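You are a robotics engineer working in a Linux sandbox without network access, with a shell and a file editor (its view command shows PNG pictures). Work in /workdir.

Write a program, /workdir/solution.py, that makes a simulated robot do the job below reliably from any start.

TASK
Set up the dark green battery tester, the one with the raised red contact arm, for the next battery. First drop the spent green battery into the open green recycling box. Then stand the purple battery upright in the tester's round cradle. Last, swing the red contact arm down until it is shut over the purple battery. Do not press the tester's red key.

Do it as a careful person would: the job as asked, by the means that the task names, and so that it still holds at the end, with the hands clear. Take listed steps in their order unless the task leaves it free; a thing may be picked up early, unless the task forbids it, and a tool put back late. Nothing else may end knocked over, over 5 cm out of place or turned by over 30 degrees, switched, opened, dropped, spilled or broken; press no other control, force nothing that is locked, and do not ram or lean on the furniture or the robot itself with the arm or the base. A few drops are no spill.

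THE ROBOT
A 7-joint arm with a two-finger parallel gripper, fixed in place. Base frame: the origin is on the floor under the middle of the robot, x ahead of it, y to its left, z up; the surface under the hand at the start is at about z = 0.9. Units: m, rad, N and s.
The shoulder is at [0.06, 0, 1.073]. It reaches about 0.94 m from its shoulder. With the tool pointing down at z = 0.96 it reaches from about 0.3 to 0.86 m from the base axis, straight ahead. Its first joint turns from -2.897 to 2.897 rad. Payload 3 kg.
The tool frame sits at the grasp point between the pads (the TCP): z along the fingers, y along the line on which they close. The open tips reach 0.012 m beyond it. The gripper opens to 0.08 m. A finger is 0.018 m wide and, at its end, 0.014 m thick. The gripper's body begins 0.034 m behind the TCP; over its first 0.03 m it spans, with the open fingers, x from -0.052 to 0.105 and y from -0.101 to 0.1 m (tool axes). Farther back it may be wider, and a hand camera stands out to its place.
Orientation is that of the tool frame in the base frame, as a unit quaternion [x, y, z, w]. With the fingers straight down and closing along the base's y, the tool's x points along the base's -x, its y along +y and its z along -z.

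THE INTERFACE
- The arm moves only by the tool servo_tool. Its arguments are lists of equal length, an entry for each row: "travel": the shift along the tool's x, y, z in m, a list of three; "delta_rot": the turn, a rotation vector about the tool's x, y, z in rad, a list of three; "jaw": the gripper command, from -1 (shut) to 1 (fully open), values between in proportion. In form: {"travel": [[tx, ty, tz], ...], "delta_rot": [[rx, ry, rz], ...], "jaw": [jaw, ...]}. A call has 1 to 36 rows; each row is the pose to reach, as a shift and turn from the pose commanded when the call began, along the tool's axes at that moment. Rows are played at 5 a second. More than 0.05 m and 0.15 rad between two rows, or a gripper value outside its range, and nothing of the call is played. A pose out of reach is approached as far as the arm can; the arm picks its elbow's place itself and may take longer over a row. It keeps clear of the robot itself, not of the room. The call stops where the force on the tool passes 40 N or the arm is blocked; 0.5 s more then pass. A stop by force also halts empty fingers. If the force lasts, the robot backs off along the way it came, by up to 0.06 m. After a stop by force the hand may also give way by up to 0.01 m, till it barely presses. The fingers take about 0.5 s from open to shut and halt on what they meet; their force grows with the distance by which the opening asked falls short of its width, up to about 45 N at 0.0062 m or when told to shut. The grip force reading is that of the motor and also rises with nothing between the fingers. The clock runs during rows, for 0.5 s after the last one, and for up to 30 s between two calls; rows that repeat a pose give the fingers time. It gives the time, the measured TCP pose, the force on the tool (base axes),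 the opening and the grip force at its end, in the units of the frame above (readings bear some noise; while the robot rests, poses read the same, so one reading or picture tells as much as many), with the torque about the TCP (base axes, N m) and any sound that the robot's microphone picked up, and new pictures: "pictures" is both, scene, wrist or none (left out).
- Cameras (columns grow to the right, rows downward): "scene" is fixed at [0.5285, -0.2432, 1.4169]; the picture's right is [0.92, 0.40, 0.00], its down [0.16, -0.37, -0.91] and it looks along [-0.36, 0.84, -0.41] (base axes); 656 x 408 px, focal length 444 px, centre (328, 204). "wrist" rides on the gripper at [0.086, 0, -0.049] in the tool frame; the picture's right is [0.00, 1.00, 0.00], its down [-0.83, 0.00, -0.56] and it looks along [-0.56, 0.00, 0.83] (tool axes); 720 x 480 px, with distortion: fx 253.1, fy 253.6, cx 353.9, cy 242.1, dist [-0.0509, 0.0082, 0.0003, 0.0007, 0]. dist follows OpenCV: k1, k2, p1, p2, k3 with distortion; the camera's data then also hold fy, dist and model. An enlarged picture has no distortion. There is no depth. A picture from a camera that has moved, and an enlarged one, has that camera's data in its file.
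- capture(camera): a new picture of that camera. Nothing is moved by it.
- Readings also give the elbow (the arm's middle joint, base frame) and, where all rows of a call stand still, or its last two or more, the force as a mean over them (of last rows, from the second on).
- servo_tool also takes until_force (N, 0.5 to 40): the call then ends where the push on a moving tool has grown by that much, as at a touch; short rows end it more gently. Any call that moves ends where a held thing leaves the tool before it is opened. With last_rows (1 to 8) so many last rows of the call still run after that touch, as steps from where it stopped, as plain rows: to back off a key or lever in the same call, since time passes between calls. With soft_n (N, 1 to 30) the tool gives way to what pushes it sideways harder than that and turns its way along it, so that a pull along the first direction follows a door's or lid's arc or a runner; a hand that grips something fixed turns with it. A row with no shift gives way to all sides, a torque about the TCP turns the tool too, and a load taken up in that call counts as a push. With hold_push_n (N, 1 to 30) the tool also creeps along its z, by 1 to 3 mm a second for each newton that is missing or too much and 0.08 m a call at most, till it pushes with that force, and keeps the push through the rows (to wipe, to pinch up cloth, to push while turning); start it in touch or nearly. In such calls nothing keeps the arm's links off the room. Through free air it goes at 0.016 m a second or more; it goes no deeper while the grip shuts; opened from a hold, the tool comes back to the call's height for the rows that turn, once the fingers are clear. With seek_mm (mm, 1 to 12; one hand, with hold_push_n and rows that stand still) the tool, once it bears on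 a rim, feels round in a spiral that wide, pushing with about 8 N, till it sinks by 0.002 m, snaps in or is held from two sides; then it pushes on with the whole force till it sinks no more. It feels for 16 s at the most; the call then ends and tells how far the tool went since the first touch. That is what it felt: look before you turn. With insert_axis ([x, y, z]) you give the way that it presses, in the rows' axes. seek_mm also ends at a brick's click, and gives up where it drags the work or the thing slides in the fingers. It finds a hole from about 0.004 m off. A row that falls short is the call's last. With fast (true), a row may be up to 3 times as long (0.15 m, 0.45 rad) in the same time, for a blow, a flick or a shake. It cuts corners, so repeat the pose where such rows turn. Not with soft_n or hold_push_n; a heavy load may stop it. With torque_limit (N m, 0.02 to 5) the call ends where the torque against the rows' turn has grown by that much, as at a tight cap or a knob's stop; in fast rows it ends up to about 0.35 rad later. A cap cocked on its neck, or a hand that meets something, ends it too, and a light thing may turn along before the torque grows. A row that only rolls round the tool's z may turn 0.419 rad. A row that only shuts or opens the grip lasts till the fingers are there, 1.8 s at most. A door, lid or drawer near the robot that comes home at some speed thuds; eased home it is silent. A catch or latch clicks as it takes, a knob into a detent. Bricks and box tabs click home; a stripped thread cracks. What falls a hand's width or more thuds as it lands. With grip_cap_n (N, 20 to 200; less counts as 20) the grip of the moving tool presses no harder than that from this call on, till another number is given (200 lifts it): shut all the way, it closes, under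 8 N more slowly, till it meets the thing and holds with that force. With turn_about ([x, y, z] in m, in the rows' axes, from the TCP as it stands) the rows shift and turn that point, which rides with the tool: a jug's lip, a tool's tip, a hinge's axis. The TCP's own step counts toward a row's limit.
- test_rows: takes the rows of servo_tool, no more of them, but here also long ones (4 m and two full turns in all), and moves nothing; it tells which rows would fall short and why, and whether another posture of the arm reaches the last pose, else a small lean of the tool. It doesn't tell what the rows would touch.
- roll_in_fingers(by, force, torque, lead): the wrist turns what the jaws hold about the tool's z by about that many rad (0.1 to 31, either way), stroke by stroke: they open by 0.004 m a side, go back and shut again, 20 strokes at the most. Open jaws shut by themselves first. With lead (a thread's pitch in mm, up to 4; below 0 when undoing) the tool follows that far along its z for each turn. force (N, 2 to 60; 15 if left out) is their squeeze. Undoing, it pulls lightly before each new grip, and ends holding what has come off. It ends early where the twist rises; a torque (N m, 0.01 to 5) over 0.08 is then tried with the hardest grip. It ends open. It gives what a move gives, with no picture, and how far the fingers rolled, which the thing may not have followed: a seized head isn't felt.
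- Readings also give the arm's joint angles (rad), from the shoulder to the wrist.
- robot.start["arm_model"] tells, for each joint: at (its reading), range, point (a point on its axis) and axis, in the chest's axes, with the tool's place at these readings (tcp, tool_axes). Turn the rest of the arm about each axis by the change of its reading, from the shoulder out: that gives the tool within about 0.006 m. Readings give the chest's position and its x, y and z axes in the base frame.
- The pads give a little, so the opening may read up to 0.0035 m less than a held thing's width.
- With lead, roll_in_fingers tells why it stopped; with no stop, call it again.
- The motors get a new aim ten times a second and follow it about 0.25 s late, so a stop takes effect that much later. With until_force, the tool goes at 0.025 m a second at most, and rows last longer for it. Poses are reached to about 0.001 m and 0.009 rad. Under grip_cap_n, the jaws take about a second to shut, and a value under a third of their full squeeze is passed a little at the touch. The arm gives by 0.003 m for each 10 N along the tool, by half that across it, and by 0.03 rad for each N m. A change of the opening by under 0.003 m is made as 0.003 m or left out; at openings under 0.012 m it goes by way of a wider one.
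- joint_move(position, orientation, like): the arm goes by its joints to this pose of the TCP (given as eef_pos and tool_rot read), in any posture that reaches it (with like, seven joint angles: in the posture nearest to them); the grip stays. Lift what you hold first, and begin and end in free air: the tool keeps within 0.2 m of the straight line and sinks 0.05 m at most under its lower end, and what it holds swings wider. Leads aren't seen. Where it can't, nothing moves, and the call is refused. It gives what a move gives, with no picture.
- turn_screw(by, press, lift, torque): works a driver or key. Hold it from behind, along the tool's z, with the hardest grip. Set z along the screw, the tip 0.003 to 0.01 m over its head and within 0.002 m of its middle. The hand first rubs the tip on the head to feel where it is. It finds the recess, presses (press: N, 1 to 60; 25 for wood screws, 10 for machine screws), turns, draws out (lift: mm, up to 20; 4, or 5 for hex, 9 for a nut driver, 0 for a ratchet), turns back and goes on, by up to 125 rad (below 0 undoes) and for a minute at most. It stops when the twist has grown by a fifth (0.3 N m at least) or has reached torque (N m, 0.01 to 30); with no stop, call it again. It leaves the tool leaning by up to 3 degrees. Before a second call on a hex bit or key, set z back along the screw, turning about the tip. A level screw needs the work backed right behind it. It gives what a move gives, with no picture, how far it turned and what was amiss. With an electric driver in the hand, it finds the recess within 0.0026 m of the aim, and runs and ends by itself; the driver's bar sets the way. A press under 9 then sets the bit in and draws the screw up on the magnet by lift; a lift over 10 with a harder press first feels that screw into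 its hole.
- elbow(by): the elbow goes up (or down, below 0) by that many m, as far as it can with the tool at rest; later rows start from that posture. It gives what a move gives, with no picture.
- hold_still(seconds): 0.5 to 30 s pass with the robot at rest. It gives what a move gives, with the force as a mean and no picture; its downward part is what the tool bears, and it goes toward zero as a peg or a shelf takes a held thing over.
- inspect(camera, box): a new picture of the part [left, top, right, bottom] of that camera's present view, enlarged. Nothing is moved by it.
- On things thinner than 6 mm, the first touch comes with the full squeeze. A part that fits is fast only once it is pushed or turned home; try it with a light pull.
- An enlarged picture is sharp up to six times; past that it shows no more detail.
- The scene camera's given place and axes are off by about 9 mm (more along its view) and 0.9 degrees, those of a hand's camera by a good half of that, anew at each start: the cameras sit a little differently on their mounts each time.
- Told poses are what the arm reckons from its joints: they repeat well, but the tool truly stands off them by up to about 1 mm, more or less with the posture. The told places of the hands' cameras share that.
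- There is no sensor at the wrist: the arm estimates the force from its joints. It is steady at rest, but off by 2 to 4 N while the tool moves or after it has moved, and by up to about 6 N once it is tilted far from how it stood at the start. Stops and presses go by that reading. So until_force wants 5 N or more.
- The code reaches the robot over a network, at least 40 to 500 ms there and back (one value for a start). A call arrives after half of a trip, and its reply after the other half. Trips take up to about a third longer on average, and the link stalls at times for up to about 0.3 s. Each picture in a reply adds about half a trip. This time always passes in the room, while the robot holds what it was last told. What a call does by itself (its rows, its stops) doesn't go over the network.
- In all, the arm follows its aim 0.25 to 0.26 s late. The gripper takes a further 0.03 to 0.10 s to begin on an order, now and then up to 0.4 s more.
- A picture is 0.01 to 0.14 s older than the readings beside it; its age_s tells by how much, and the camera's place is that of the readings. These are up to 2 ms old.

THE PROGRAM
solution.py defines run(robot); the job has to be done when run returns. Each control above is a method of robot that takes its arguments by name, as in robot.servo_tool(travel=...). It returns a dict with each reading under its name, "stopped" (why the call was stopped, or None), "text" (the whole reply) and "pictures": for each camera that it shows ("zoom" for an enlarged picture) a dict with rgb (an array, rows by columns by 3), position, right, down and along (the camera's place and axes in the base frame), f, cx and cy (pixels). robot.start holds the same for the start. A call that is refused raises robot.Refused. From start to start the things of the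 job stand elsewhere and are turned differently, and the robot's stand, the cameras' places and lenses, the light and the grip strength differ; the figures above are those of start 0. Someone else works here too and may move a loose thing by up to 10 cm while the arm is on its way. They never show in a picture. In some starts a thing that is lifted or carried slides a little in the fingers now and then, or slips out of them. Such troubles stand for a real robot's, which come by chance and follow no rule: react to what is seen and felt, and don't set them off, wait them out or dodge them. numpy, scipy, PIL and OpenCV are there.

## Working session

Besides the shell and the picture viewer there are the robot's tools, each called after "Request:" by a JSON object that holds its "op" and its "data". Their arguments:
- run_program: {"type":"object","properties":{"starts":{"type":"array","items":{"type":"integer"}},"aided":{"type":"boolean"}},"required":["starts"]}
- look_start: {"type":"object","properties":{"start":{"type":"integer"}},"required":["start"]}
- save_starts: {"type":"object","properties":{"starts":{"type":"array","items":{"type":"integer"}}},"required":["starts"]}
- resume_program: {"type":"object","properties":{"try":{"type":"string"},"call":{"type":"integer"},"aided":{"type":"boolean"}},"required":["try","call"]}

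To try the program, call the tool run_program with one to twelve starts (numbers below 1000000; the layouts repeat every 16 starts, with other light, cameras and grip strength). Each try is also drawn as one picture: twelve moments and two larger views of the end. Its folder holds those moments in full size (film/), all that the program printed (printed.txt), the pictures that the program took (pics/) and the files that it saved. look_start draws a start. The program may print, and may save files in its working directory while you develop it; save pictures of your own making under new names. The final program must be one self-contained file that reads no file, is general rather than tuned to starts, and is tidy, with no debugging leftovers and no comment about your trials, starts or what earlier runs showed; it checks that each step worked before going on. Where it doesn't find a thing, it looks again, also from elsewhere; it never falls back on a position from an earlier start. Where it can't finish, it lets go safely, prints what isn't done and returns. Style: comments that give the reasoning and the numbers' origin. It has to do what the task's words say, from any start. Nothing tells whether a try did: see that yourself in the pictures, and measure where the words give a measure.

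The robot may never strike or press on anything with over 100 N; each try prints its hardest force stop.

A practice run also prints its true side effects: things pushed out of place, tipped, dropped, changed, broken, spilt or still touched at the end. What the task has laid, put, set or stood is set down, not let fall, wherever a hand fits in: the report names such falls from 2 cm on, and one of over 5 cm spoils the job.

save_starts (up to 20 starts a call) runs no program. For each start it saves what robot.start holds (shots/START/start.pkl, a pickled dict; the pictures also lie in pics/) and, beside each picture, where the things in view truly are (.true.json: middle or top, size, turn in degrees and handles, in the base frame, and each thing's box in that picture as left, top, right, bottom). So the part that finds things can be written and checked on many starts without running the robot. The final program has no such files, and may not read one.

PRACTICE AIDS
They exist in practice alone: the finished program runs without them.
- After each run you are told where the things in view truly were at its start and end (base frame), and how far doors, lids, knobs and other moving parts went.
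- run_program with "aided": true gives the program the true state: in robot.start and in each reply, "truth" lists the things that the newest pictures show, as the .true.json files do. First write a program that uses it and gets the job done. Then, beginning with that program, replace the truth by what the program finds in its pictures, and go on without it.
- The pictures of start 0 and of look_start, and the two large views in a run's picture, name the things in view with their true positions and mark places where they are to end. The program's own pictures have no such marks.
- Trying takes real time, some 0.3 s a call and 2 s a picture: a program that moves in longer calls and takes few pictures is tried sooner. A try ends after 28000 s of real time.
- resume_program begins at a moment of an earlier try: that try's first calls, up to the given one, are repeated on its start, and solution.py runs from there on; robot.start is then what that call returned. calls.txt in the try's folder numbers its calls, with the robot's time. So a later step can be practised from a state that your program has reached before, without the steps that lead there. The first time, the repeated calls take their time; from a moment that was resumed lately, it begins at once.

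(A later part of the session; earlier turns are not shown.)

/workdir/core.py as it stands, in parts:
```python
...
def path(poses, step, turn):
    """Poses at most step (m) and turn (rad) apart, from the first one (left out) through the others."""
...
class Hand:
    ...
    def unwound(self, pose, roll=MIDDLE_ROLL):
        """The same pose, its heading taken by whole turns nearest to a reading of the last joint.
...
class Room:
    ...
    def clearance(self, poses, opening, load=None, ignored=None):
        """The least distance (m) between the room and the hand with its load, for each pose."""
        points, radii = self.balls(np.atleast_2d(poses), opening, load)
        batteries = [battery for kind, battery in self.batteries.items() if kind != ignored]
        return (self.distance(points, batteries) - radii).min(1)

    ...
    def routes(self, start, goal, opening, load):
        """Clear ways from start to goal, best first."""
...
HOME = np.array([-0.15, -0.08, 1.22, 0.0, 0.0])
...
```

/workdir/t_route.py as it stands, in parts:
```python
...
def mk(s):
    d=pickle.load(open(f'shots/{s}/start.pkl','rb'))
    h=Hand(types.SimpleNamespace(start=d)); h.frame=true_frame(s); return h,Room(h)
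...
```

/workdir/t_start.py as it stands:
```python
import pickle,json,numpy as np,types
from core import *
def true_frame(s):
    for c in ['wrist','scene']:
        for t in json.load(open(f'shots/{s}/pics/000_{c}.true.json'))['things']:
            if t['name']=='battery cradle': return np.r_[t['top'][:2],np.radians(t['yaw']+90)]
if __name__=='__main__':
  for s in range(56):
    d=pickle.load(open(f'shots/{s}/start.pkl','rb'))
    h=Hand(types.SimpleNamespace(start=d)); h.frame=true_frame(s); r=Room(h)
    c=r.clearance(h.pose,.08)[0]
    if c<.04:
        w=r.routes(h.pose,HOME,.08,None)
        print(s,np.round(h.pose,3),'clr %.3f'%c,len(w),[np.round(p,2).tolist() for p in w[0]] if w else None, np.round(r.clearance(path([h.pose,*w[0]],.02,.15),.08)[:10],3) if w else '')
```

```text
Not done: find the tester; drop the green battery into the box; stand the purple battery in the cradle; shut the contact arm.

start 3034: the program ran to its end; ended at 13 s after 10 calls; force stops 0; side effects: none; picture: runs/048_start3034/film.png
truly, at the start (base frame, m): battery middle [0.16, 0.618, 0.965], turned -90.0 degrees; battery recycling box middle [0.157, 0.77, 0.965], turned -2.0 degrees; battery middle [0.418, 0.326, 0.93], turned 58.0 degrees; battery cradle top [0.16, 0.618, 0.935], turned 0.0 degrees; battery tester contact arm middle [0.16, 0.674, 1.052], turned to 105.0 degrees (shut 0.0, open 105.0); soap press lever middle [-0.08, 0.54, 1.217], turned to -0.0 degrees (shut 0.0, open 55.0); soap press ram middle [-0.08, 0.578, 1.051], slid to 0.0 (shut 0.0, open 0.037); duster middle [-0.117, 0.809, 1.309], its own corners [[-0.225, 0.802, 1.238], [-0.016, 0.799, 1.242], [-0.016, 0.817, 1.24], [-0.223, 0.82, 1.242]], 13% lying open; soap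 press punch middle [-0.08, 0.578, 1.001], slid to -0.0 (shut 0.0, open 0.01); engraver head middle [-0.35, 0.639, 1.067], slid to 0.1 (shut -0.05, open 0.105); engraver quill middle [-0.35, 0.578, 1.014], slid to -0.0 (shut 0.0, open 0.006); duster middle [-0.378, 0.809, 1.309], its own corners [[-0.484, 0.801, 1.233], [-0.28, 0.799, 1.247], [-0.279, 0.818, 1.237], [-0.485, 0.812, 1.249]], 13% lying open; engraver start key middle [-0.34, 0.518, 0.977], slid to -0.0 (shut 0.0, open 0.003); engraver guard middle [-0.45, 0.605, 1.071], turned to -0.0 degrees (shut 0.0, open 95.0); soap bar middle [-0.033, 0.378, 0.913], turned 0.0 degrees
truly, at the end (base frame, m): battery middle [0.16, 0.618, 0.965], turned -90.0 degrees; battery recycling box middle [0.157, 0.77, 0.965], turned -2.0 degrees; battery middle [0.418, 0.326, 0.93], turned 58.0 degrees; battery cradle top [0.16, 0.618, 0.935], turned 0.0 degrees; battery tester contact arm middle [0.16, 0.674, 1.052], turned to 105.0 degrees (shut 0.0, open 105.0); battery test key middle [0.24, 0.59, 0.942], slid to -0.0 (shut 0.0, open 0.003); light bulb middle [0.42, 0.518, 0.956], turned -90.0 degrees; light bulb middle [0.5, 0.518, 0.956], turned -90.0 degrees; soap bar middle [0.077, 0.378, 0.913], turned 0.0 degrees; soap press ram middle [-0.08, 0.578, 1.051], slid to 0.0 (shut 0.0, open 0.037); soap press lever middle [-0.08, 0.54, 1.217], turned to -0.0 degrees (shut 0.0, open 55.0); soap press punch middle [-0.08, 0.578, 1.001], slid to -0.0 (shut 0.0, open 0.01); bulb test key middle [0.545, 0.633, 0.957], slid to -0.0 (shut 0.0, open 0.003); light bulb middle [0.58, 0.518, 0.956], turned -90.0 degrees; soap bar middle [-0.033, 0.378, 0.913], turned 0.0 degrees
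truly, parts that move: battery tester contact arm turns from 0 (shut) to 105 (open) degrees: 105 at the start, 105 to 105 on the way, 105 at the end; soap press lever turns from 0 (shut) to 55 (open) degrees: -0 at the start, -0 to -0 on the way, -0 at the end; soap press ram slides from 0 (shut) to 37 (open) mm: 0 at the start, 0 to 0 on the way, 0 at the end; soap press punch slides from 0 (shut) to 10 (open) mm: -0 at the start, -0 to -0 on the way, -0 at the end; engraver head slides from -50 (shut) to 105 (open) mm: 100 at the start, 100 to 100 on the way, 100 at the end; engraver quill slides from 0 (shut) to 6 (open) mm: -0 at the start, -0 to -0 on the way, -0 at the end; engraver start key slides from 0 (shut) to 3 (open) mm: -0 at the start, -0 to -0 on the way, -0 at the end; engraver guard turns from 0 (shut) to 95 (open) degrees: -0 at the start, -0 to -0 on the way, -0 at the end
Stopped: probe over [True, True] q [ 1.2  0.1  0.1  1.8 -0.   1.3 -1. ].
Not done: find the tester; drop the green battery into the box; stand the purple battery in the cradle; shut the contact arm.

start 394: the program ran to its end; ended at 16 s after 12 calls; force stops 0; side effects: none; picture: runs/048_start394/film.png
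truly, at the start (base frame, m): battery middle [0.16, 0.618, 0.965], turned -90.0 degrees; battery recycling box middle [0.157, 0.77, 0.965], turned -2.0 degrees; battery middle [0.418, 0.326, 0.93], turned 58.0 degrees; battery cradle top [0.16, 0.618, 0.935], turned 0.0 degrees; battery tester contact arm middle [0.16, 0.674, 1.052], turned to 105.0 degrees (shut 0.0, open 105.0); soap press lever middle [-0.08, 0.54, 1.217], turned to -0.0 degrees (shut 0.0, open 55.0); soap press ram middle [-0.08, 0.578, 1.051], slid to 0.0 (shut 0.0, open 0.037); duster middle [-0.117, 0.809, 1.309], its own corners [[-0.225, 0.802, 1.238], [-0.016, 0.799, 1.242], [-0.016, 0.817, 1.24], [-0.223, 0.82, 1.242]], 13% lying open; soap press punch middle [-0.08, 0.578, 1.001], slid to -0.0 (shut 0.0, open 0.01); engraver head middle [-0.35, 0.639, 1.067], slid to 0.1 (shut -0.05, open 0.105); duster middle [-0.378, 0.809, 1.309], its own corners [[-0.484, 0.801, 1.233], [-0.28, 0.799, 1.247], [-0.279, 0.818, 1.237], [-0.485, 0.812, 1.249]], 13% lying open; engraver start key middle [-0.34, 0.518, 0.977], slid to -0.0 (shut 0.0, open 0.003); engraver guard middle [-0.45, 0.605, 1.071], turned to -0.0 degrees (shut 0.0, open 95.0); soap bar middle [-0.033, 0.378, 0.913], turned 0.0 degrees
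truly, at the end (base frame, m): battery middle [0.16, 0.618, 0.965], turned -90.0 degrees; battery recycling box middle [0.157, 0.77, 0.965], turned -2.0 degrees; battery middle [0.418, 0.326, 0.93], turned 58.0 degrees; battery cradle top [0.16, 0.618, 0.935], turned 0.0 degrees; battery tester contact arm middle [0.16, 0.674, 1.052], turned to 105.0 degrees (shut 0.0, open 105.0); battery test key middle [0.24, 0.59, 0.942], slid to -0.0 (shut 0.0, open 0.003); light bulb middle [0.42, 0.518, 0.956], turned -90.0 degrees; light bulb middle [0.5, 0.518, 0.956], turned -90.0 degrees; soap press ram middle [-0.08, 0.578, 1.051], slid to 0.0 (shut 0.0, open 0.037); soap bar middle [0.077, 0.378, 0.913], turned 0.0 degrees; soap press punch middle [-0.08, 0.578, 1.001], slid to -0.0 (shut 0.0, open 0.01); soap bar middle [-0.033, 0.378, 0.913], turned 0.0 degrees
truly, parts that move: battery tester contact arm turns from 0 (shut) to 105 (open) degrees: 105 at the start, 105 to 105 on the way, 105 at the end; soap press lever turns from 0 (shut) to 55 (open) degrees: -0 at the start, -0 to -0 on the way, -0 at the end; soap press ram slides from 0 (shut) to 37 (open) mm: 0 at the start, 0 to 0 on the way, 0 at the end; soap press punch slides from 0 (shut) to 10 (open) mm: -0 at the start, -0 to -0 on the way, -0 at the end; engraver head slides from -50 (shut) to 105 (open) mm: 100 at the start, 100 to 100 on the way, 100 at the end; engraver start key slides from 0 (shut) to 3 (open) mm: -0 at the start, -0 to -0 on the way, -0 at the end; engraver guard turns from 0 (shut) to 95 (open) degrees: -0 at the start, -0 to -0 on the way, -0 at the end; battery test key slides from 0 (shut) to 3 (open) mm: -0 at the start, -0 to -0 on the way, -0 at the end
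Stopped: probe over [True, True] q [ 1.5  0.1 -0.2  1.8  0.   1.3 -1. ].
Not done: find the tester; drop the green battery into the box; stand the purple battery in the cradle; shut the contact arm.

start 1226: the program ran to its end; ended at 31 s after 43 calls; force stops 0; side effects: none; picture: runs/048_start1226/film.png
truly, at the start (base frame, m): battery middle [0.16, 0.618, 0.965], turned -90.0 degrees; battery recycling box middle [0.157, 0.77, 0.965], turned -2.0 degrees; battery middle [0.418, 0.326, 0.93], turned 58.0 degrees; battery cradle top [0.16, 0.618, 0.935], turned 0.0 degrees; battery tester contact arm middle [0.16, 0.674, 1.052], turned to 105.0 degrees (shut 0.0, open 105.0); soap press lever middle [-0.08, 0.54, 1.217], turned to -0.0 degrees (shut 0.0, open 55.0); soap press ram middle [-0.08, 0.578, 1.051], slid to 0.0 (shut 0.0, open 0.037); soap press punch middle [-0.08, 0.578, 1.001], slid to -0.0 (shut 0.0, open 0.01); engraver head middle [-0.35, 0.639, 1.067], slid to 0.1 (shut -0.05, open 0.105); duster middle [-0.117, 0.809, 1.309], its own corners [[-0.225, 0.802, 1.238], [-0.016, 0.799, 1.242], [-0.016, 0.817, 1.24], [-0.223, 0.82, 1.242]], 13% lying open; engraver start key middle [-0.34, 0.518, 0.977], slid to -0.0 (shut 0.0, open 0.003); engraver guard middle [-0.45, 0.605, 1.071], turned to -0.0 degrees (shut 0.0, open 95.0); soap bar middle [-0.033, 0.378, 0.913], turned 0.0 degrees; duster middle [-0.378, 0.809, 1.309], its own corners [[-0.484, 0.801, 1.233], [-0.28, 0.799, 1.247], [-0.279, 0.818, 1.237], [-0.485, 0.812, 1.249]], 13% lying open; soap bar middle [0.077, 0.378, 0.913], turned 0.0 degrees; door plate middle [-0.37, 0.368, 0.901], turned 0.0 degrees
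truly, at the end (base frame, m): battery middle [0.16, 0.618, 0.965], turned -90.0 degrees; battery recycling box middle [0.157, 0.77, 0.965], turned -2.0 degrees; battery middle [0.418, 0.326, 0.93], turned 58.0 degrees; battery cradle top [0.16, 0.618, 0.935], turned 0.0 degrees; battery tester contact arm middle [0.16, 0.674, 1.052], turned to 105.0 degrees (shut 0.0, open 105.0); soap press lever middle [-0.08, 0.54, 1.217], turned to -0.0 degrees (shut 0.0, open 55.0); soap press ram middle [-0.08, 0.578, 1.051], slid to 0.0 (shut 0.0, open 0.037); engraver head middle [-0.35, 0.639, 1.067], slid to 0.1 (shut -0.05, open 0.105); soap press punch middle [-0.08, 0.578, 1.001], slid to -0.0 (shut 0.0, open 0.01); engraver start key middle [-0.34, 0.518, 0.977], slid to -0.0 (shut 0.0, open 0.003); duster middle [-0.117, 0.809, 1.309], its own corners [[-0.225, 0.802, 1.238], [-0.016, 0.799, 1.242], [-0.016, 0.817, 1.24], [-0.223, 0.82, 1.242]], 13% lying open; engraver guard middle [-0.45, 0.605, 1.071], turned to -0.0 degrees (shut 0.0, open 95.0); duster middle [-0.378, 0.809, 1.309], its own corners [[-0.484, 0.801, 1.233], [-0.28, 0.799, 1.247], [-0.279, 0.818, 1.237], [-0.485, 0.812, 1.249]], 13% lying open; soap bar middle [-0.033, 0.378, 0.913], turned 0.0 degrees; door plate middle [-0.37, 0.368, 0.901], turned 0.0 degrees; soap bar middle [0.077, 0.378, 0.913], turned 0.0 degrees
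truly, parts that move: battery tester contact arm turns from 0 (shut) to 105 (open) degrees: 105 at the start, 105 to 105 on the way, 105 at the end; soap press lever turns from 0 (shut) to 55 (open) degrees: -0 at the start, -0 to -0 on the way, -0 at the end; soap press ram slides from 0 (shut) to 37 (open) mm: 0 at the start, 0 to 0 on the way, 0 at the end; soap press punch slides from 0 (shut) to 10 (open) mm: -0 at the start, -0 to -0 on the way, -0 at the end; engraver head slides from -50 (shut) to 105 (open) mm: 100 at the start, 100 to 100 on the way, 100 at the end; engraver start key slides from 0 (shut) to 3 (open) mm: -0 at the start, -0 to -0 on the way, -0 at the end; engraver guard turns from 0 (shut) to 95 (open) degrees: -0 at the start, -0 to -0 on the way, -0 at the end
Stopped: no clear way.
Not done: find the tester; drop the green battery into the box; stand the purple battery in the cradle; shut the contact arm.

start 954: the program ran to its end; ended at 12 s after 7 calls; force stops 0; side effects: none; picture: runs/048_start954/film.png
truly, at the start (base frame, m): battery middle [0.16, 0.618, 0.965], turned -90.0 degrees; battery recycling box middle [0.157, 0.77, 0.965], turned -2.0 degrees; battery middle [0.418, 0.326, 0.93], turned 58.0 degrees; battery cradle top [0.16, 0.618, 0.935], turned 0.0 degrees; battery tester contact arm middle [0.16, 0.674, 1.052], turned to 105.0 degrees (shut 0.0, open 105.0); soap press lever middle [-0.08, 0.54, 1.217], turned to -0.0 degrees (shut 0.0, open 55.0); soap press ram middle [-0.08, 0.578, 1.051], slid to 0.0 (shut 0.0, open 0.037); soap press punch middle [-0.08, 0.578, 1.001], slid to -0.0 (shut 0.0, open 0.01); duster middle [-0.117, 0.809, 1.309], its own corners [[-0.225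, 0.802, 1.238], [-0.016, 0.799, 1.242], [-0.016, 0.817, 1.24], [-0.223, 0.82, 1.242]], 13% lying open; soap bar middle [-0.033, 0.378, 0.913], turned 0.0 degrees; soap bar middle [0.077, 0.378, 0.913], turned 0.0 degrees; engraver head middle [-0.35, 0.639, 1.067], slid to 0.1 (shut -0.05, open 0.105); battery test key middle [0.24, 0.59, 0.942], slid to -0.0 (shut 0.0, open 0.003); engraver quill middle [-0.35, 0.578, 1.014], slid to -0.0 (shut 0.0, open 0.006); engraver start key middle [-0.34, 0.518, 0.977], slid to -0.0 (shut 0.0, open 0.003)
truly, at the end (base frame, m): battery middle [0.16, 0.618, 0.965], turned -90.0 degrees; battery recycling box middle [0.157, 0.77, 0.965], turned -2.0 degrees; battery middle [0.418, 0.326, 0.93], turned 58.0 degrees; battery cradle top [0.16, 0.618, 0.935], turned 0.0 degrees; battery tester contact arm middle [0.16, 0.674, 1.052], turned to 105.0 degrees (shut 0.0, open 105.0); battery test key middle [0.24, 0.59, 0.942], slid to -0.0 (shut 0.0, open 0.003); light bulb middle [0.42, 0.518, 0.956], turned -90.0 degrees; soap press ram middle [-0.08, 0.578, 1.051], slid to 0.0 (shut 0.0, open 0.037); soap press lever middle [-0.08, 0.54, 1.217], turned to -0.0 degrees (shut 0.0, open 55.0); light bulb middle [0.5, 0.518, 0.956], turned -90.0 degrees; soap press punch middle [-0.08, 0.578, 1.001], slid to -0.0 (shut 0.0, open 0.01); soap bar middle [0.077, 0.378, 0.913], turned 0.0 degrees; bulb test key middle [0.545, 0.633, 0.957], slid to -0.0 (shut 0.0, open 0.003); soap bar middle [-0.033, 0.378, 0.913], turned 0.0 degrees; light bulb middle [0.58, 0.518, 0.956], turned -90.0 degrees; duster middle [-0.117, 0.809, 1.309], its own corners [[-0.225, 0.802, 1.238], [-0.016, 0.799, 1.242], [-0.016, 0.817, 1.24], [-0.223,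 0.82, 1.242]], 13% lying open
truly, parts that move: battery tester contact arm turns from 0 (shut) to 105 (open) degrees: 105 at the start, 105 to 105 on the way, 105 at the end; soap press lever turns from 0 (shut) to 55 (open) degrees: -0 at the start, -0 to -0 on the way, -0 at the end; soap press ram slides from 0 (shut) to 37 (open) mm: 0 at the start, 0 to 0 on the way, 0 at the end; soap press punch slides from 0 (shut) to 10 (open) mm: -0 at the start, -0 to -0 on the way, -0 at the end; engraver head slides from -50 (shut) to 105 (open) mm: 100 at the start, 100 to 100 on the way, 100 at the end; battery test key slides from 0 (shut) to 3 (open) mm: -0 at the start, -0 to -0 on the way, -0 at the end; engraver quill slides from 0 (shut) to 6 (open) mm: -0 at the start, -0 to -0 on the way, -0 at the end; engraver start key slides from 0 (shut) to 3 (open) mm: -0 at the start, -0 to -0 on the way, -0 at the end
Stopped: probe over [True, True] q [ 1.   0.2  0.3  1.7 -0.1  1.3 -0.9].
Not done: find the tester; drop the green battery into the box; stand the purple battery in the cradle; shut the contact arm.

start 89: the program ran to its end; ended at 9 s after 7 calls; force stops 0; side effects: none; picture: runs/048_start89/film.png
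truly, at the start (base frame, m): battery middle [0.303, 0.501, 0.965], turned -135.0 degrees; battery recycling box middle [0.501, 0.511, 0.965], turned -146.0 degrees; battery middle [0.361, 0.026, 0.93], turned -26.0 degrees; battery cradle top [0.303, 0.501, 0.935], turned -45.0 degrees; battery tester contact arm middle [0.342, 0.54, 1.052], turned to 105.0 degrees (shut 0.0, open 105.0); soap press lever middle [0.078, 0.615, 1.217], turned to -0.0 degrees (shut 0.0, open 55.0); soap press ram middle [0.105, 0.642, 1.051], slid to 0.0 (shut 0.0, open 0.037); soap press punch middle [0.105, 0.642, 1.001], slid to -0.0 (shut 0.0, open 0.01); soap bar middle [0.015, 0.449, 0.913], turned -45.0 degrees; soap bar middle [0.093, 0.371, 0.913], turned -45.0 degrees; duster middle [0.242, 0.832, 1.309], its own corners [[0.16, 0.903, 1.238], [0.306, 0.753, 1.242], [0.319, 0.766, 1.24], [0.175, 0.915, 1.242]], 13% lying open; battery test key middle [0.339, 0.424, 0.942], slid to -0.0 (shut 0.0, open 0.003)
truly, at the end (base frame, m): battery middle [0.303, 0.501, 0.965], turned -135.0 degrees; battery recycling box middle [0.501, 0.511, 0.965], turned -146.0 degrees; battery middle [0.361, 0.026, 0.93], turned -26.0 degrees; battery cradle top [0.303, 0.501, 0.935], turned -45.0 degrees; battery tester contact arm middle [0.342, 0.54, 1.052], turned to 105.0 degrees (shut 0.0, open 105.0); battery test key middle [0.339, 0.424, 0.942], slid to -0.0 (shut 0.0, open 0.003); light bulb middle [0.416, 0.246, 0.956], turned -135.0 degrees; light bulb middle [0.472, 0.19, 0.956], turned -135.0 degrees; soap bar middle [0.093, 0.371, 0.913], turned -45.0 degrees; soap press ram middle [0.105, 0.642, 1.051], slid to 0.0 (shut 0.0, open 0.037); soap press lever middle [0.078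, 0.615, 1.217], turned to -0.0 degrees (shut 0.0, open 55.0); bulb test key middle [0.585, 0.239, 0.957], slid to -0.0 (shut 0.0, open 0.003); soap press punch middle [0.105, 0.642, 1.001], slid to -0.0 (shut 0.0, open 0.01); light bulb middle [0.529, 0.133, 0.956], turned -135.0 degrees; soap bar middle [0.015, 0.449, 0.913], turned -45.0 degrees
truly, parts that move: battery tester contact arm turns from 0 (shut) to 105 (open) degrees: 105 at the start, 105 to 105 on the way, 105 at the end; soap press lever turns from 0 (shut) to 55 (open) degrees: -0 at the start, -0 to -0 on the way, -0 at the end; soap press ram slides from 0 (shut) to 37 (open) mm: 0 at the start, 0 to 0 on the way, 0 at the end; soap press punch slides from 0 (shut) to 10 (open) mm: -0 at the start, -0 to -0 on the way, -0 at the end; battery test key slides from 0 (shut) to 3 (open) mm: -0 at the start, -0 to -0 on the way, -0 at the end; bulb test key slides from 0 (shut) to 3 (open) mm: -0 at the start, -0 to -0 on the way, -0 at the end
Stopped: probe over [True, True] q [ 1.3 -0.2 -0.3  2.2 -0.1  1.2 -0.4].
Not done: find the tester; drop the green battery into the box; stand the purple battery in the cradle; shut the contact arm.

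start 160: the program ran to its end; ended at 12 s after 7 calls; force stops 0; side effects: none; picture: runs/048_start160/film.png
truly, at the start (base frame, m): battery middle [0.267, 0.536, 0.965], turned -135.0 degrees; battery recycling box middle [0.361, 0.636, 0.965], turned -46.0 degrees; battery middle [0.307, 0.218, 0.93], turned 119.0 degrees; battery cradle top [0.267, 0.536, 0.935], turned -45.0 degrees; battery tester contact arm middle [0.307, 0.576, 1.052], turned to 105.0 degrees (shut 0.0, open 105.0); soap press lever middle [0.042, 0.65, 1.217], turned to -0.0 degrees (shut 0.0, open 55.0); soap press ram middle [0.069, 0.677, 1.051], slid to 0.0 (shut 0.0, open 0.037); soap press punch middle [0.069, 0.677, 1.001], slid to -0.0 (shut 0.0, open 0.01); soap bar middle [-0.014, 0.477, 0.913], turned -45.0 degrees; soap bar middle [-0.091, 0.555, 0.913], turned -45.0 degrees; duster middle [0.206, 0.867, 1.309], its own corners [[0.125, 0.938, 1.238], [0.271, 0.789, 1.242], [0.284, 0.801, 1.24], [0.139, 0.95, 1.242]], 13% lying open; battery test key middle [0.304, 0.46, 0.942], slid to -0.0 (shut 0.0, open 0.003)
truly, at the end (base frame, m): battery middle [0.267, 0.536, 0.965], turned -135.0 degrees; battery recycling box middle [0.361, 0.636, 0.965], turned -46.0 degrees; battery middle [0.307, 0.218, 0.93], turned 119.0 degrees; battery cradle top [0.267, 0.536, 0.935], turned -45.0 degrees; battery tester contact arm middle [0.307, 0.576, 1.052], turned to 105.0 degrees (shut 0.0, open 105.0); battery test key middle [0.304, 0.46, 0.942], slid to -0.0 (shut 0.0, open 0.003); light bulb middle [0.38, 0.282, 0.956], turned -135.0 degrees; light bulb middle [0.437, 0.225, 0.956], turned -135.0 degrees; soap press ram middle [0.069, 0.677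, 1.051], slid to 0.0 (shut 0.0, open 0.037); soap press lever middle [0.042, 0.65, 1.217], turned to -0.0 degrees (shut 0.0, open 55.0); bulb test key middle [0.55, 0.274, 0.957], slid to -0.0 (shut 0.0, open 0.003); soap press punch middle [0.069, 0.677, 1.001], slid to -0.0 (shut 0.0, open 0.01); light bulb middle [0.494, 0.168, 0.956], turned -135.0 degrees; soap bar middle [-0.014, 0.477, 0.913], turned -45.0 degrees
truly, parts that move: battery tester contact arm turns from 0 (shut) to 105 (open) degrees: 105 at the start, 105 to 105 on the way, 105 at the end; soap press lever turns from 0 (shut) to 55 (open) degrees: -0 at the start, -0 to -0 on the way, -0 at the end; soap press ram slides from 0 (shut) to 37 (open) mm: 0 at the start, 0 to 0 on the way, 0 at the end; soap press punch slides from 0 (shut) to 10 (open) mm: -0 at the start, -0 to -0 on the way, -0 at the end; battery test key slides from 0 (shut) to 3 (open) mm: -0 at the start, -0 to -0 on the way, -0 at the end; bulb test key slides from 0 (shut) to 3 (open) mm: -0 at the start, -0 to -0 on the way, -0 at the end
Stopped: probe over [True, True] q [ 1.4 -0.2 -0.3  2.2 -0.1  1.2 -0.3].
Not done: find the tester; drop the green battery into the box; stand the purple battery in the cradle; shut the contact arm.

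start 842: the program ran to its end; ended at 27 s after 11 calls; force stops 0; side effects: none; picture: runs/048_start842/film.png
truly, at the start (base frame, m): battery middle [0.16, 0.618, 0.965], turned -90.0 degrees; battery recycling box middle [0.157, 0.77, 0.965], turned -2.0 degrees; battery middle [0.418, 0.326, 0.93], turned 58.0 degrees; battery cradle top [0.16, 0.618, 0.935], turned 0.0 degrees; battery tester contact arm middle [0.16, 0.674, 1.052], turned to 105.0 degrees (shut 0.0, open 105.0); soap press lever middle [-0.08, 0.54, 1.217], turned to -0.0 degrees (shut 0.0, open 55.0); soap press ram middle [-0.08, 0.578, 1.051], slid to 0.0 (shut 0.0, open 0.037); soap press punch middle [-0.08, 0.578, 1.001], slid to -0.0 (shut 0.0, open 0.01); engraver head middle [-0.35, 0.639, 1.067], slid to 0.1 (shut -0.05, open 0.105); duster middle [-0.117, 0.809, 1.309], its own corners [[-0.225, 0.802, 1.238], [-0.016, 0.799, 1.242], [-0.016, 0.817, 1.24], [-0.223, 0.82, 1.242]], 13% lying open; engraver quill middle [-0.35, 0.578, 1.014], slid to -0.0 (shut 0.0, open 0.006); engraver start key middle [-0.34, 0.518, 0.977], slid to -0.0 (shut 0.0, open 0.003); engraver guard middle [-0.45, 0.605, 1.071], turned to -0.0 degrees (shut 0.0, open 95.0); soap cube middle [-0.357, 0.717, 1.533], turned -3.0 degrees; duster middle [-0.378, 0.809, 1.309], its own corners [[-0.484, 0.801, 1.233], [-0.28, 0.799, 1.247], [-0.279, 0.818, 1.237], [-0.485, 0.812, 1.249]], 13% lying open; soap bar middle [-0.033, 0.378, 0.913], turned 0.0 degrees
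truly, at the end (base frame, m): battery middle [0.16, 0.618, 0.965], turned -90.0 degrees; battery recycling box middle [0.157, 0.77, 0.965], turned -2.0 degrees; battery middle [0.418, 0.326, 0.93], turned 58.0 degrees; battery cradle top [0.16, 0.618, 0.935], turned 0.0 degrees; battery tester contact arm middle [0.16, 0.674, 1.052], turned to 105.0 degrees (shut 0.0, open 105.0); battery test key middle [0.24, 0.59, 0.942], slid to -0.0 (shut 0.0, open 0.003); light bulb middle [0.42, 0.518, 0.956], turned -90.0 degrees; light bulb middle [0.5, 0.518, 0.956], turned -90.0 degrees; soap bar middle [0.077, 0.378, 0.913], turned 0.0 degrees; soap press ram middle [-0.08, 0.578, 1.051], slid to 0.0 (shut 0.0, open 0.037); soap press lever middle [-0.08, 0.54, 1.217], turned to -0.0 degrees (shut 0.0, open 55.0); soap press punch middle [-0.08, 0.578, 1.001], slid to -0.0 (shut 0.0, open 0.01); bulb test key middle [0.545, 0.633, 0.957], slid to -0.0 (shut 0.0, open 0.003); light bulb middle [0.58, 0.518, 0.956], turned -90.0 degrees; soap bar middle [-0.033, 0.378, 0.913], turned 0.0 degrees
truly, parts that move: battery tester contact arm turns from 0 (shut) to 105 (open) degrees: 105 at the start, 105 to 105 on the way, 105 at the end; soap press lever turns from 0 (shut) to 55 (open) degrees: -0 at the start, -0 to -0 on the way, -0 at the end; soap press ram slides from 0 (shut) to 37 (open) mm: 0 at the start, 0 to 0 on the way, 0 at the end; soap press punch slides from 0 (shut) to 10 (open) mm: -0 at the start, -0 to -0 on the way, -0 at the end; engraver head slides from -50 (shut) to 105 (open) mm: 100 at the start, 100 to 100 on the way, 100 at the end; engraver quill slides from 0 (shut) to 6 (open) mm: -0 at the start, -0 to -0 on the way, -0 at the end;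 engraver start key slides from 0 (shut) to 3 (open) mm: -0 at the start, -0 to -0 on the way, -0 at the end; engraver guard turns from 0 (shut) to 95 (open) degrees: -0 at the start, -0 to -0 on the way, -0 at the end
Stopped: probe over [True, True] q [-1.1 -0.1  2.3  1.8  0.1  1.3 -1.1].
Not done: find the tester; drop the green battery into the box; stand the purple battery in the cradle; shut the contact arm.

start 42: the program ran to its end; ended at 15 s after 9 calls; force stops 0; side effects: none; picture: runs/048_start42/film.png
truly, at the start (base frame, m): battery middle [0.16, 0.618, 0.965], turned -90.0 degrees; battery recycling box middle [0.157, 0.77, 0.965], turned -2.0 degrees; battery middle [0.418, 0.326, 0.93], turned 58.0 degrees; battery cradle top [0.16, 0.618, 0.935], turned 0.0 degrees; battery tester contact arm middle [0.16, 0.674, 1.052], turned to 105.0 degrees (shut 0.0, open 105.0); soap press lever middle [-0.08, 0.54, 1.217], turned to -0.0 degrees (shut 0.0, open 55.0); soap press ram middle [-0.08, 0.578, 1.051], slid to 0.0 (shut 0.0, open 0.037); soap press punch middle [-0.08, 0.578, 1.001], slid to -0.0 (shut 0.0, open 0.01); duster middle [-0.117, 0.809, 1.309], its own corners [[-0.225, 0.802, 1.238], [-0.016, 0.799, 1.242], [-0.016, 0.817, 1.24], [-0.223, 0.82, 1.242]], 13% lying open; engraver head middle [-0.35, 0.639, 1.067], slid to 0.1 (shut -0.05, open 0.105); engraver start key middle [-0.34, 0.518, 0.977], slid to -0.0 (shut 0.0, open 0.003); soap bar middle [-0.033, 0.378, 0.913], turned 0.0 degrees; engraver guard middle [-0.45, 0.605, 1.071], turned to -0.0 degrees (shut 0.0, open 95.0); duster middle [-0.378, 0.809, 1.309], its own corners [[-0.484, 0.801, 1.233], [-0.28, 0.799, 1.247], [-0.279, 0.818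, 1.237], [-0.485, 0.812, 1.249]], 13% lying open; soap bar middle [0.077, 0.378, 0.913], turned 0.0 degrees; door plate middle [-0.37, 0.368, 0.901], turned 0.0 degrees
truly, at the end (base frame, m): battery middle [0.16, 0.618, 0.965], turned -90.0 degrees; battery recycling box middle [0.157, 0.77, 0.965], turned -2.0 degrees; battery middle [0.418, 0.326, 0.93], turned 58.0 degrees; battery cradle top [0.16, 0.618, 0.935], turned 0.0 degrees; battery tester contact arm middle [0.16, 0.674, 1.052], turned to 105.0 degrees (shut 0.0, open 105.0); battery test key middle [0.24, 0.59, 0.942], slid to -0.0 (shut 0.0, open 0.003); light bulb middle [0.42, 0.518, 0.956], turned -90.0 degrees; light bulb middle [0.5, 0.518, 0.956], turned -90.0 degrees; soap press ram middle [-0.08, 0.578, 1.051], slid to 0.0 (shut 0.0, open 0.037); soap bar middle [0.077, 0.378, 0.913], turned 0.0 degrees; soap press punch middle [-0.08, 0.578, 1.001], slid to -0.0 (shut 0.0, open 0.01); soap bar middle [-0.033, 0.378, 0.913], turned 0.0 degrees
truly, parts that move: battery tester contact arm turns from 0 (shut) to 105 (open) degrees: 105 at the start, 105 to 105 on the way, 105 at the end; soap press lever turns from 0 (shut) to 55 (open) degrees: -0 at the start, -0 to -0 on the way, -0 at the end; soap press ram slides from 0 (shut) to 37 (open) mm: 0 at the start, 0 to 0 on the way, 0 at the end; soap press punch slides from 0 (shut) to 10 (open) mm: -0 at the start, -0 to -0 on the way, -0 at the end; engraver head slides from -50 (shut) to 105 (open) mm: 100 at the start, 100 to 100 on the way, 100 at the end; engraver start key slides from 0 (shut) to 3 (open) mm: -0 at the start, -0 to -0 on the way, -0 at the end; engraver guard turns from 0 (shut) to 95 (open) degrees: -0 at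 the start, -0 to -0 on the way, -0 at the end; battery test key slides from 0 (shut) to 3 (open) mm: -0 at the start, -0 to -0 on the way, -0 at the end
Stopped: probe over [True, True] q [ 1.2  0.1  0.1  1.8 -0.   1.3 -1. ].
Not done: find the tester; drop the green battery into the box; stand the purple battery in the cradle; shut the contact arm.
```

```bash
cd /workdir; head -32 runs/048_start1226/log.txt | cut -c1-170; echo; grep -v "=spot\|glimpse" runs/048_start42/log.txt | head -12 | cut -c1-170;  grep -v "=spot\|glimpse" runs/048_start394/log.txt | head -14 | cut -c1-170
python3 - <<'E'
from t_route import *
np.set_printoptions(precision=2,suppress=True,linewidth=200)
h,r=mk(1226); a=h.pose+[0,.06,0,0,0]
for w in r.routes(a,h.unwound(HOME),.08,None):
    print(round(1000*r.clearance(path([a,*w],.02,.15),.08).min()), np.round(w,2)[:4,:4].tolist())
E
```

```text
>glimpse_tester
  =spot_tester ([0.14 0.6083 1.628], 0.7935) (0.0s)
  =spot_tester ([0.1879 0.6285 1.548], 0.6355) (0.0s)
=glimpse_tester [0.14 0.6083 1.628] (0.1s)
>edge_away
  #1 servo r6 t 2.4 [-0.0511 0.3425 1.22 -1.626 0.002] F [-1.3 1.6 0.7] w 0.08 g 0 q [2 0.1 0.1 1.5 -0 1.5 2]  
>travel [-0.15 -0.08 1.22 0 0]
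  #2 test row 1, 2, 3, 4, 5, 6, 7, 8, 9, 10, 11 (row 1: the arm would meet the robot's body; short by 0.036 m an
  #3 test row 2, 4, 5, 6, 7, 8, 9 (row 2: the arm would meet the robot's body; short by 0.062 m and 0.401 rad; a
  #4 test row 1, 2, 3 (row 1: the arm would meet the robot's body; short by 0.011 m and 0.0 rad; another posture
  #5 test row 1 (row 1: the arm would meet the robot's body; short by 0.011 m and 0.0 rad; another posture of th
  #6 test row 1, 2, 3 (row 1: the arm would meet the robot's body; short by 0.011 m and 0.0 rad; another posture
  #7 test row 1 (row 1: the arm would meet the robot's body; short by 0.011 m and 0.0 rad; another posture of th
  #8 test row 1, 2 (row 1: the arm would meet the robot's body; short by 0.011 m and 0.0 rad; another posture of
  #9 test row 1, 2, 3, 4, 5, 6, 7, 8 (row 1: the arm would meet the robot's body; short by 0.011 m and 0.0 rad; 
  #10 test row 1, 2, 3, 4, 5, 6, 7, 8, 9 (row 1: the arm would meet the robot's body; short by 0.011 m and 0.0 ra
=travel False (2.7s)
>travel [-0.18 0 1.12 -0.9 0.2]
  #11 test row 1, 2, 3, 4, 5, 6 (row 1: the arm would meet the robot's body; short by 0.011 m and 0.0 rad; anothe
  #12 test row 1 (row 1: the arm would meet the robot's body; short by 0.011 m and 0.0 rad; another posture of th
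  #13 test row 1, 2 (row 1: the arm would meet the robot's body; short by 0.011 m and 0.0 rad; another posture of
  #14 test row 1, 2 (row 1: the arm would meet the robot's body; short by 0.011 m and 0.0 rad; another posture of
  #15 test row 1, 2 (row 1: the arm would meet the robot's body; short by 0.011 m and 0.0 rad; another posture of
  #16 test row 1, 2, 3, 4, 5, 6, 7, 8 (row 1: the arm would meet the robot's body; short by 0.011 m and 0.0 rad; 
  #17 test row 1, 2, 3, 4, 5, 6, 7, 8 (row 1: the arm would meet the robot's body; short by 0.011 m and 0.0 rad; 
=travel False (1.0s)
>travel [-0.2 -0.33 1.12 1.2 0.2]
  #18 test row 2, 3, 4, 5, 6, 7 (row 2: the arm would meet the robot's body; short by 0.127 m and 0.0 rad; anothe
  #19 test row 1, 2, 3 (row 1: the arm would meet the robot's body; short by 0.011 m and 0.0 rad; another posture
  #20 test row 1, 2 (row 1: the arm would meet the robot's body; short by 0.011 m and 0.0 rad; another posture of
  #21 test row 1, 2, 10 (row 1: the arm would meet the robot's body; short by 0.011 m and 0.0 rad; another postur
  #22 test row 1 (row 1: the arm would meet the robot's body; short by 0.011 m and 0.0 rad; another posture of th

>edge_away
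  #1 servo r6 t 1.8 [-0.0765 0.3382 1.22 -1.564 0.002] F [-1.7 -1.1 0.2] w 0.0799 g 0.1 q [1.9 0.1 0.1 1.5 -0 1.5 2]  
>travel [-0.15 -0.08 1.22 0 0]
  #2 test row 2, 3, 4, 5, 6, 7, 8, 9, 10, 11, 12 (row 2: the arm would meet the robot's body; short by 0.031 m a
  #3 test row 2, 5 (row 2: the arm would meet the robot's body; short by 0.034 m and 0.227 rad; another posture 
  #5 servo r30 t 11.8 [-0.1503 -0.0804 1.22 -0.0006 -0.0014] F [-0.6 0.8 0.9] w 0.0799 g 0 q [1.2 -0.2 0.1 1.9 0 1.4 -0.4]  
=travel True (2.7s)
>travel [-0.15 -0.08 1.22 0 0]
  #7 servo r1 t 12.7 [-0.1501 -0.0803 1.22 -0.0006 -0.0014] F [-0.5 0.8 0.6] w 0.0799 g 0 q [1.2 -0.2 0.1 1.9 0 1.4 -0.4]  
=travel True (0.0s)
>travel [-0.05 -0.09 1.13 0.7 0]
  #9 servo r7 t 15.4 [-0.0494 -0.0896 1.131 0.7036 0.0019] F [-0.9 -0 0.2] w 0.0799 g 0.1 q [1.2 0.1 0.1 1.8 -0 1.3 -1]  
>edge_away
  #1 servo r6 t 2.4 [-0.0741 0.3324 1.28 -1.573 -0] F [1 -0.2 0.9] w 0.08 g 0.1 q [2 0.2 0 1.3 -0 1.7 2]  
>travel [-0.15 -0.08 1.22 0 0]
  #2 test row 2, 3, 4, 5, 6, 7, 8 (row 2: the arm would meet the robot's body; short by 0.117 m and 0.0 rad; ano
  #3 test row 2, 5 (row 2: the arm would meet the robot's body; short by 0.041 m and 0.279 rad; another posture 
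  #4 test row 2, 3, 4, 5, 6, 7, 8 (row 2: the arm would meet the robot's body; short by 0.124 m and 0.0 rad; ano
  #5 test row 2 (row 2: the arm would meet the robot's body; short by 0.022 m and 0.087 rad; another posture of 
  #6 test row 3 (row 3: the arm would meet the robot's body; short by 0.071 m and 0.332 rad; another posture of 
  #8 servo r28 t 11.1 [-0.1509 -0.0798 1.22 -0 -0.0028] F [0.8 0.6 2.1] w 0.08 g 0.2 q [1.5 -0.2 -0.2 1.9 -0 1.4 -0.3]  
=travel True (0.9s)
>travel [-0.15 -0.08 1.22 0 0]
  #10 servo r1 t 12.3 [-0.1498 -0.0793 1.22 0 -0.0028] F [0.3 0.3 2] w 0.08 g 0 q [1.5 -0.2 -0.2 1.9 -0 1.4 -0.3]  
=travel True (0.0s)
>travel [-0.05 -0.09 1.13 0.7 0]
25 [[-0.13, 0.35, 1.21, -1.33], [-0.17, 0.34, 1.21, -1.08], [-0.22, 0.3, 1.21, -0.69], [-0.29, 0.31, 1.19, -0.15]]
7 [[-0.08, 0.36, 1.22, -1.57], [-0.31, 0.34, 1.2, -0.0], [-0.15, -0.08, 1.22, -0.0], [-0.15, -0.08, 1.22, -0.0]]
20 [[-0.08, 0.36, 1.35, -1.57], [-0.08, 0.12, 1.35, -0.0], [-0.15, -0.08, 1.35, -0.0], [-0.15, -0.08, 1.22, -0.0]]
16 [[-0.08, 0.36, 1.35, -1.57], [-0.08, 0.12, 1.35, -1.57], [-0.15, -0.08, 1.35, -0.0], [-0.15, -0.08, 1.22, -0.0]]
15 [[-0.08, 0.36, 1.35, -1.57], [-0.15, -0.08, 1.35, -0.0], [-0.15, -0.08, 1.22, -0.0]]
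15 [[-0.08, 0.36, 1.35, -1.57], [-0.13, 0.0, 1.35, -0.0], [-0.15, -0.08, 1.35, -0.0], [-0.15, -0.08, 1.22, -0.0]]
14 [[-0.08, 0.36, 1.35, -1.57], [-0.13, 0.0, 1.35, -1.57], [-0.15, -0.08, 1.35, -0.0], [-0.15, -0.08, 1.22, -0.0]]
22 [[-0.08, 0.36, 1.35, -1.57], [-0.31, 0.34, 1.35, -1.57], [-0.15, -0.08, 1.35, -0.0], [-0.15, -0.08, 1.22, -0.0]]
22 [[-0.08, 0.36, 1.35, -1.57], [-0.31, 0.34, 1.35, -0.0], [-0.15, -0.08, 1.35, -0.0], [-0.15, -0.08, 1.22, -0.0]]
10 [[-0.08, 0.36, 1.37, -1.57], [-0.15, -0.08, 1.37, -0.0], [-0.15, -0.08, 1.22, -0.0]]
9 [[-0.08, 0.36, 1.37, -1.57], [-0.13, 0.0, 1.37, -0.0], [-0.15, -0.08, 1.37, -0.0], [-0.15, -0.08, 1.22, -0.0]]
10 [[-0.08, 0.36, 1.37, -1.57], [-0.13, 0.0, 1.37, -1.57], [-0.15, -0.08, 1.37, -0.0], [-0.15, -0.08, 1.22, -0.0]]
10 [[-0.08, 0.36, 1.37, -1.57], [-0.08, 0.12, 1.37, -1.57], [-0.15, -0.08, 1.37, -0.0], [-0.15, -0.08, 1.22, -0.0]]
10 [[-0.08, 0.36, 1.37, -1.57], [-0.31, 0.34, 1.37, -1.57], [-0.15, -0.08, 1.37, -0.0], [-0.15, -0.08, 1.22, -0.0]]
10 [[-0.08, 0.36, 1.37, -1.57], [-0.31, 0.34, 1.37, -0.0], [-0.15, -0.08, 1.37, -0.0], [-0.15, -0.08, 1.22, -0.0]]
```

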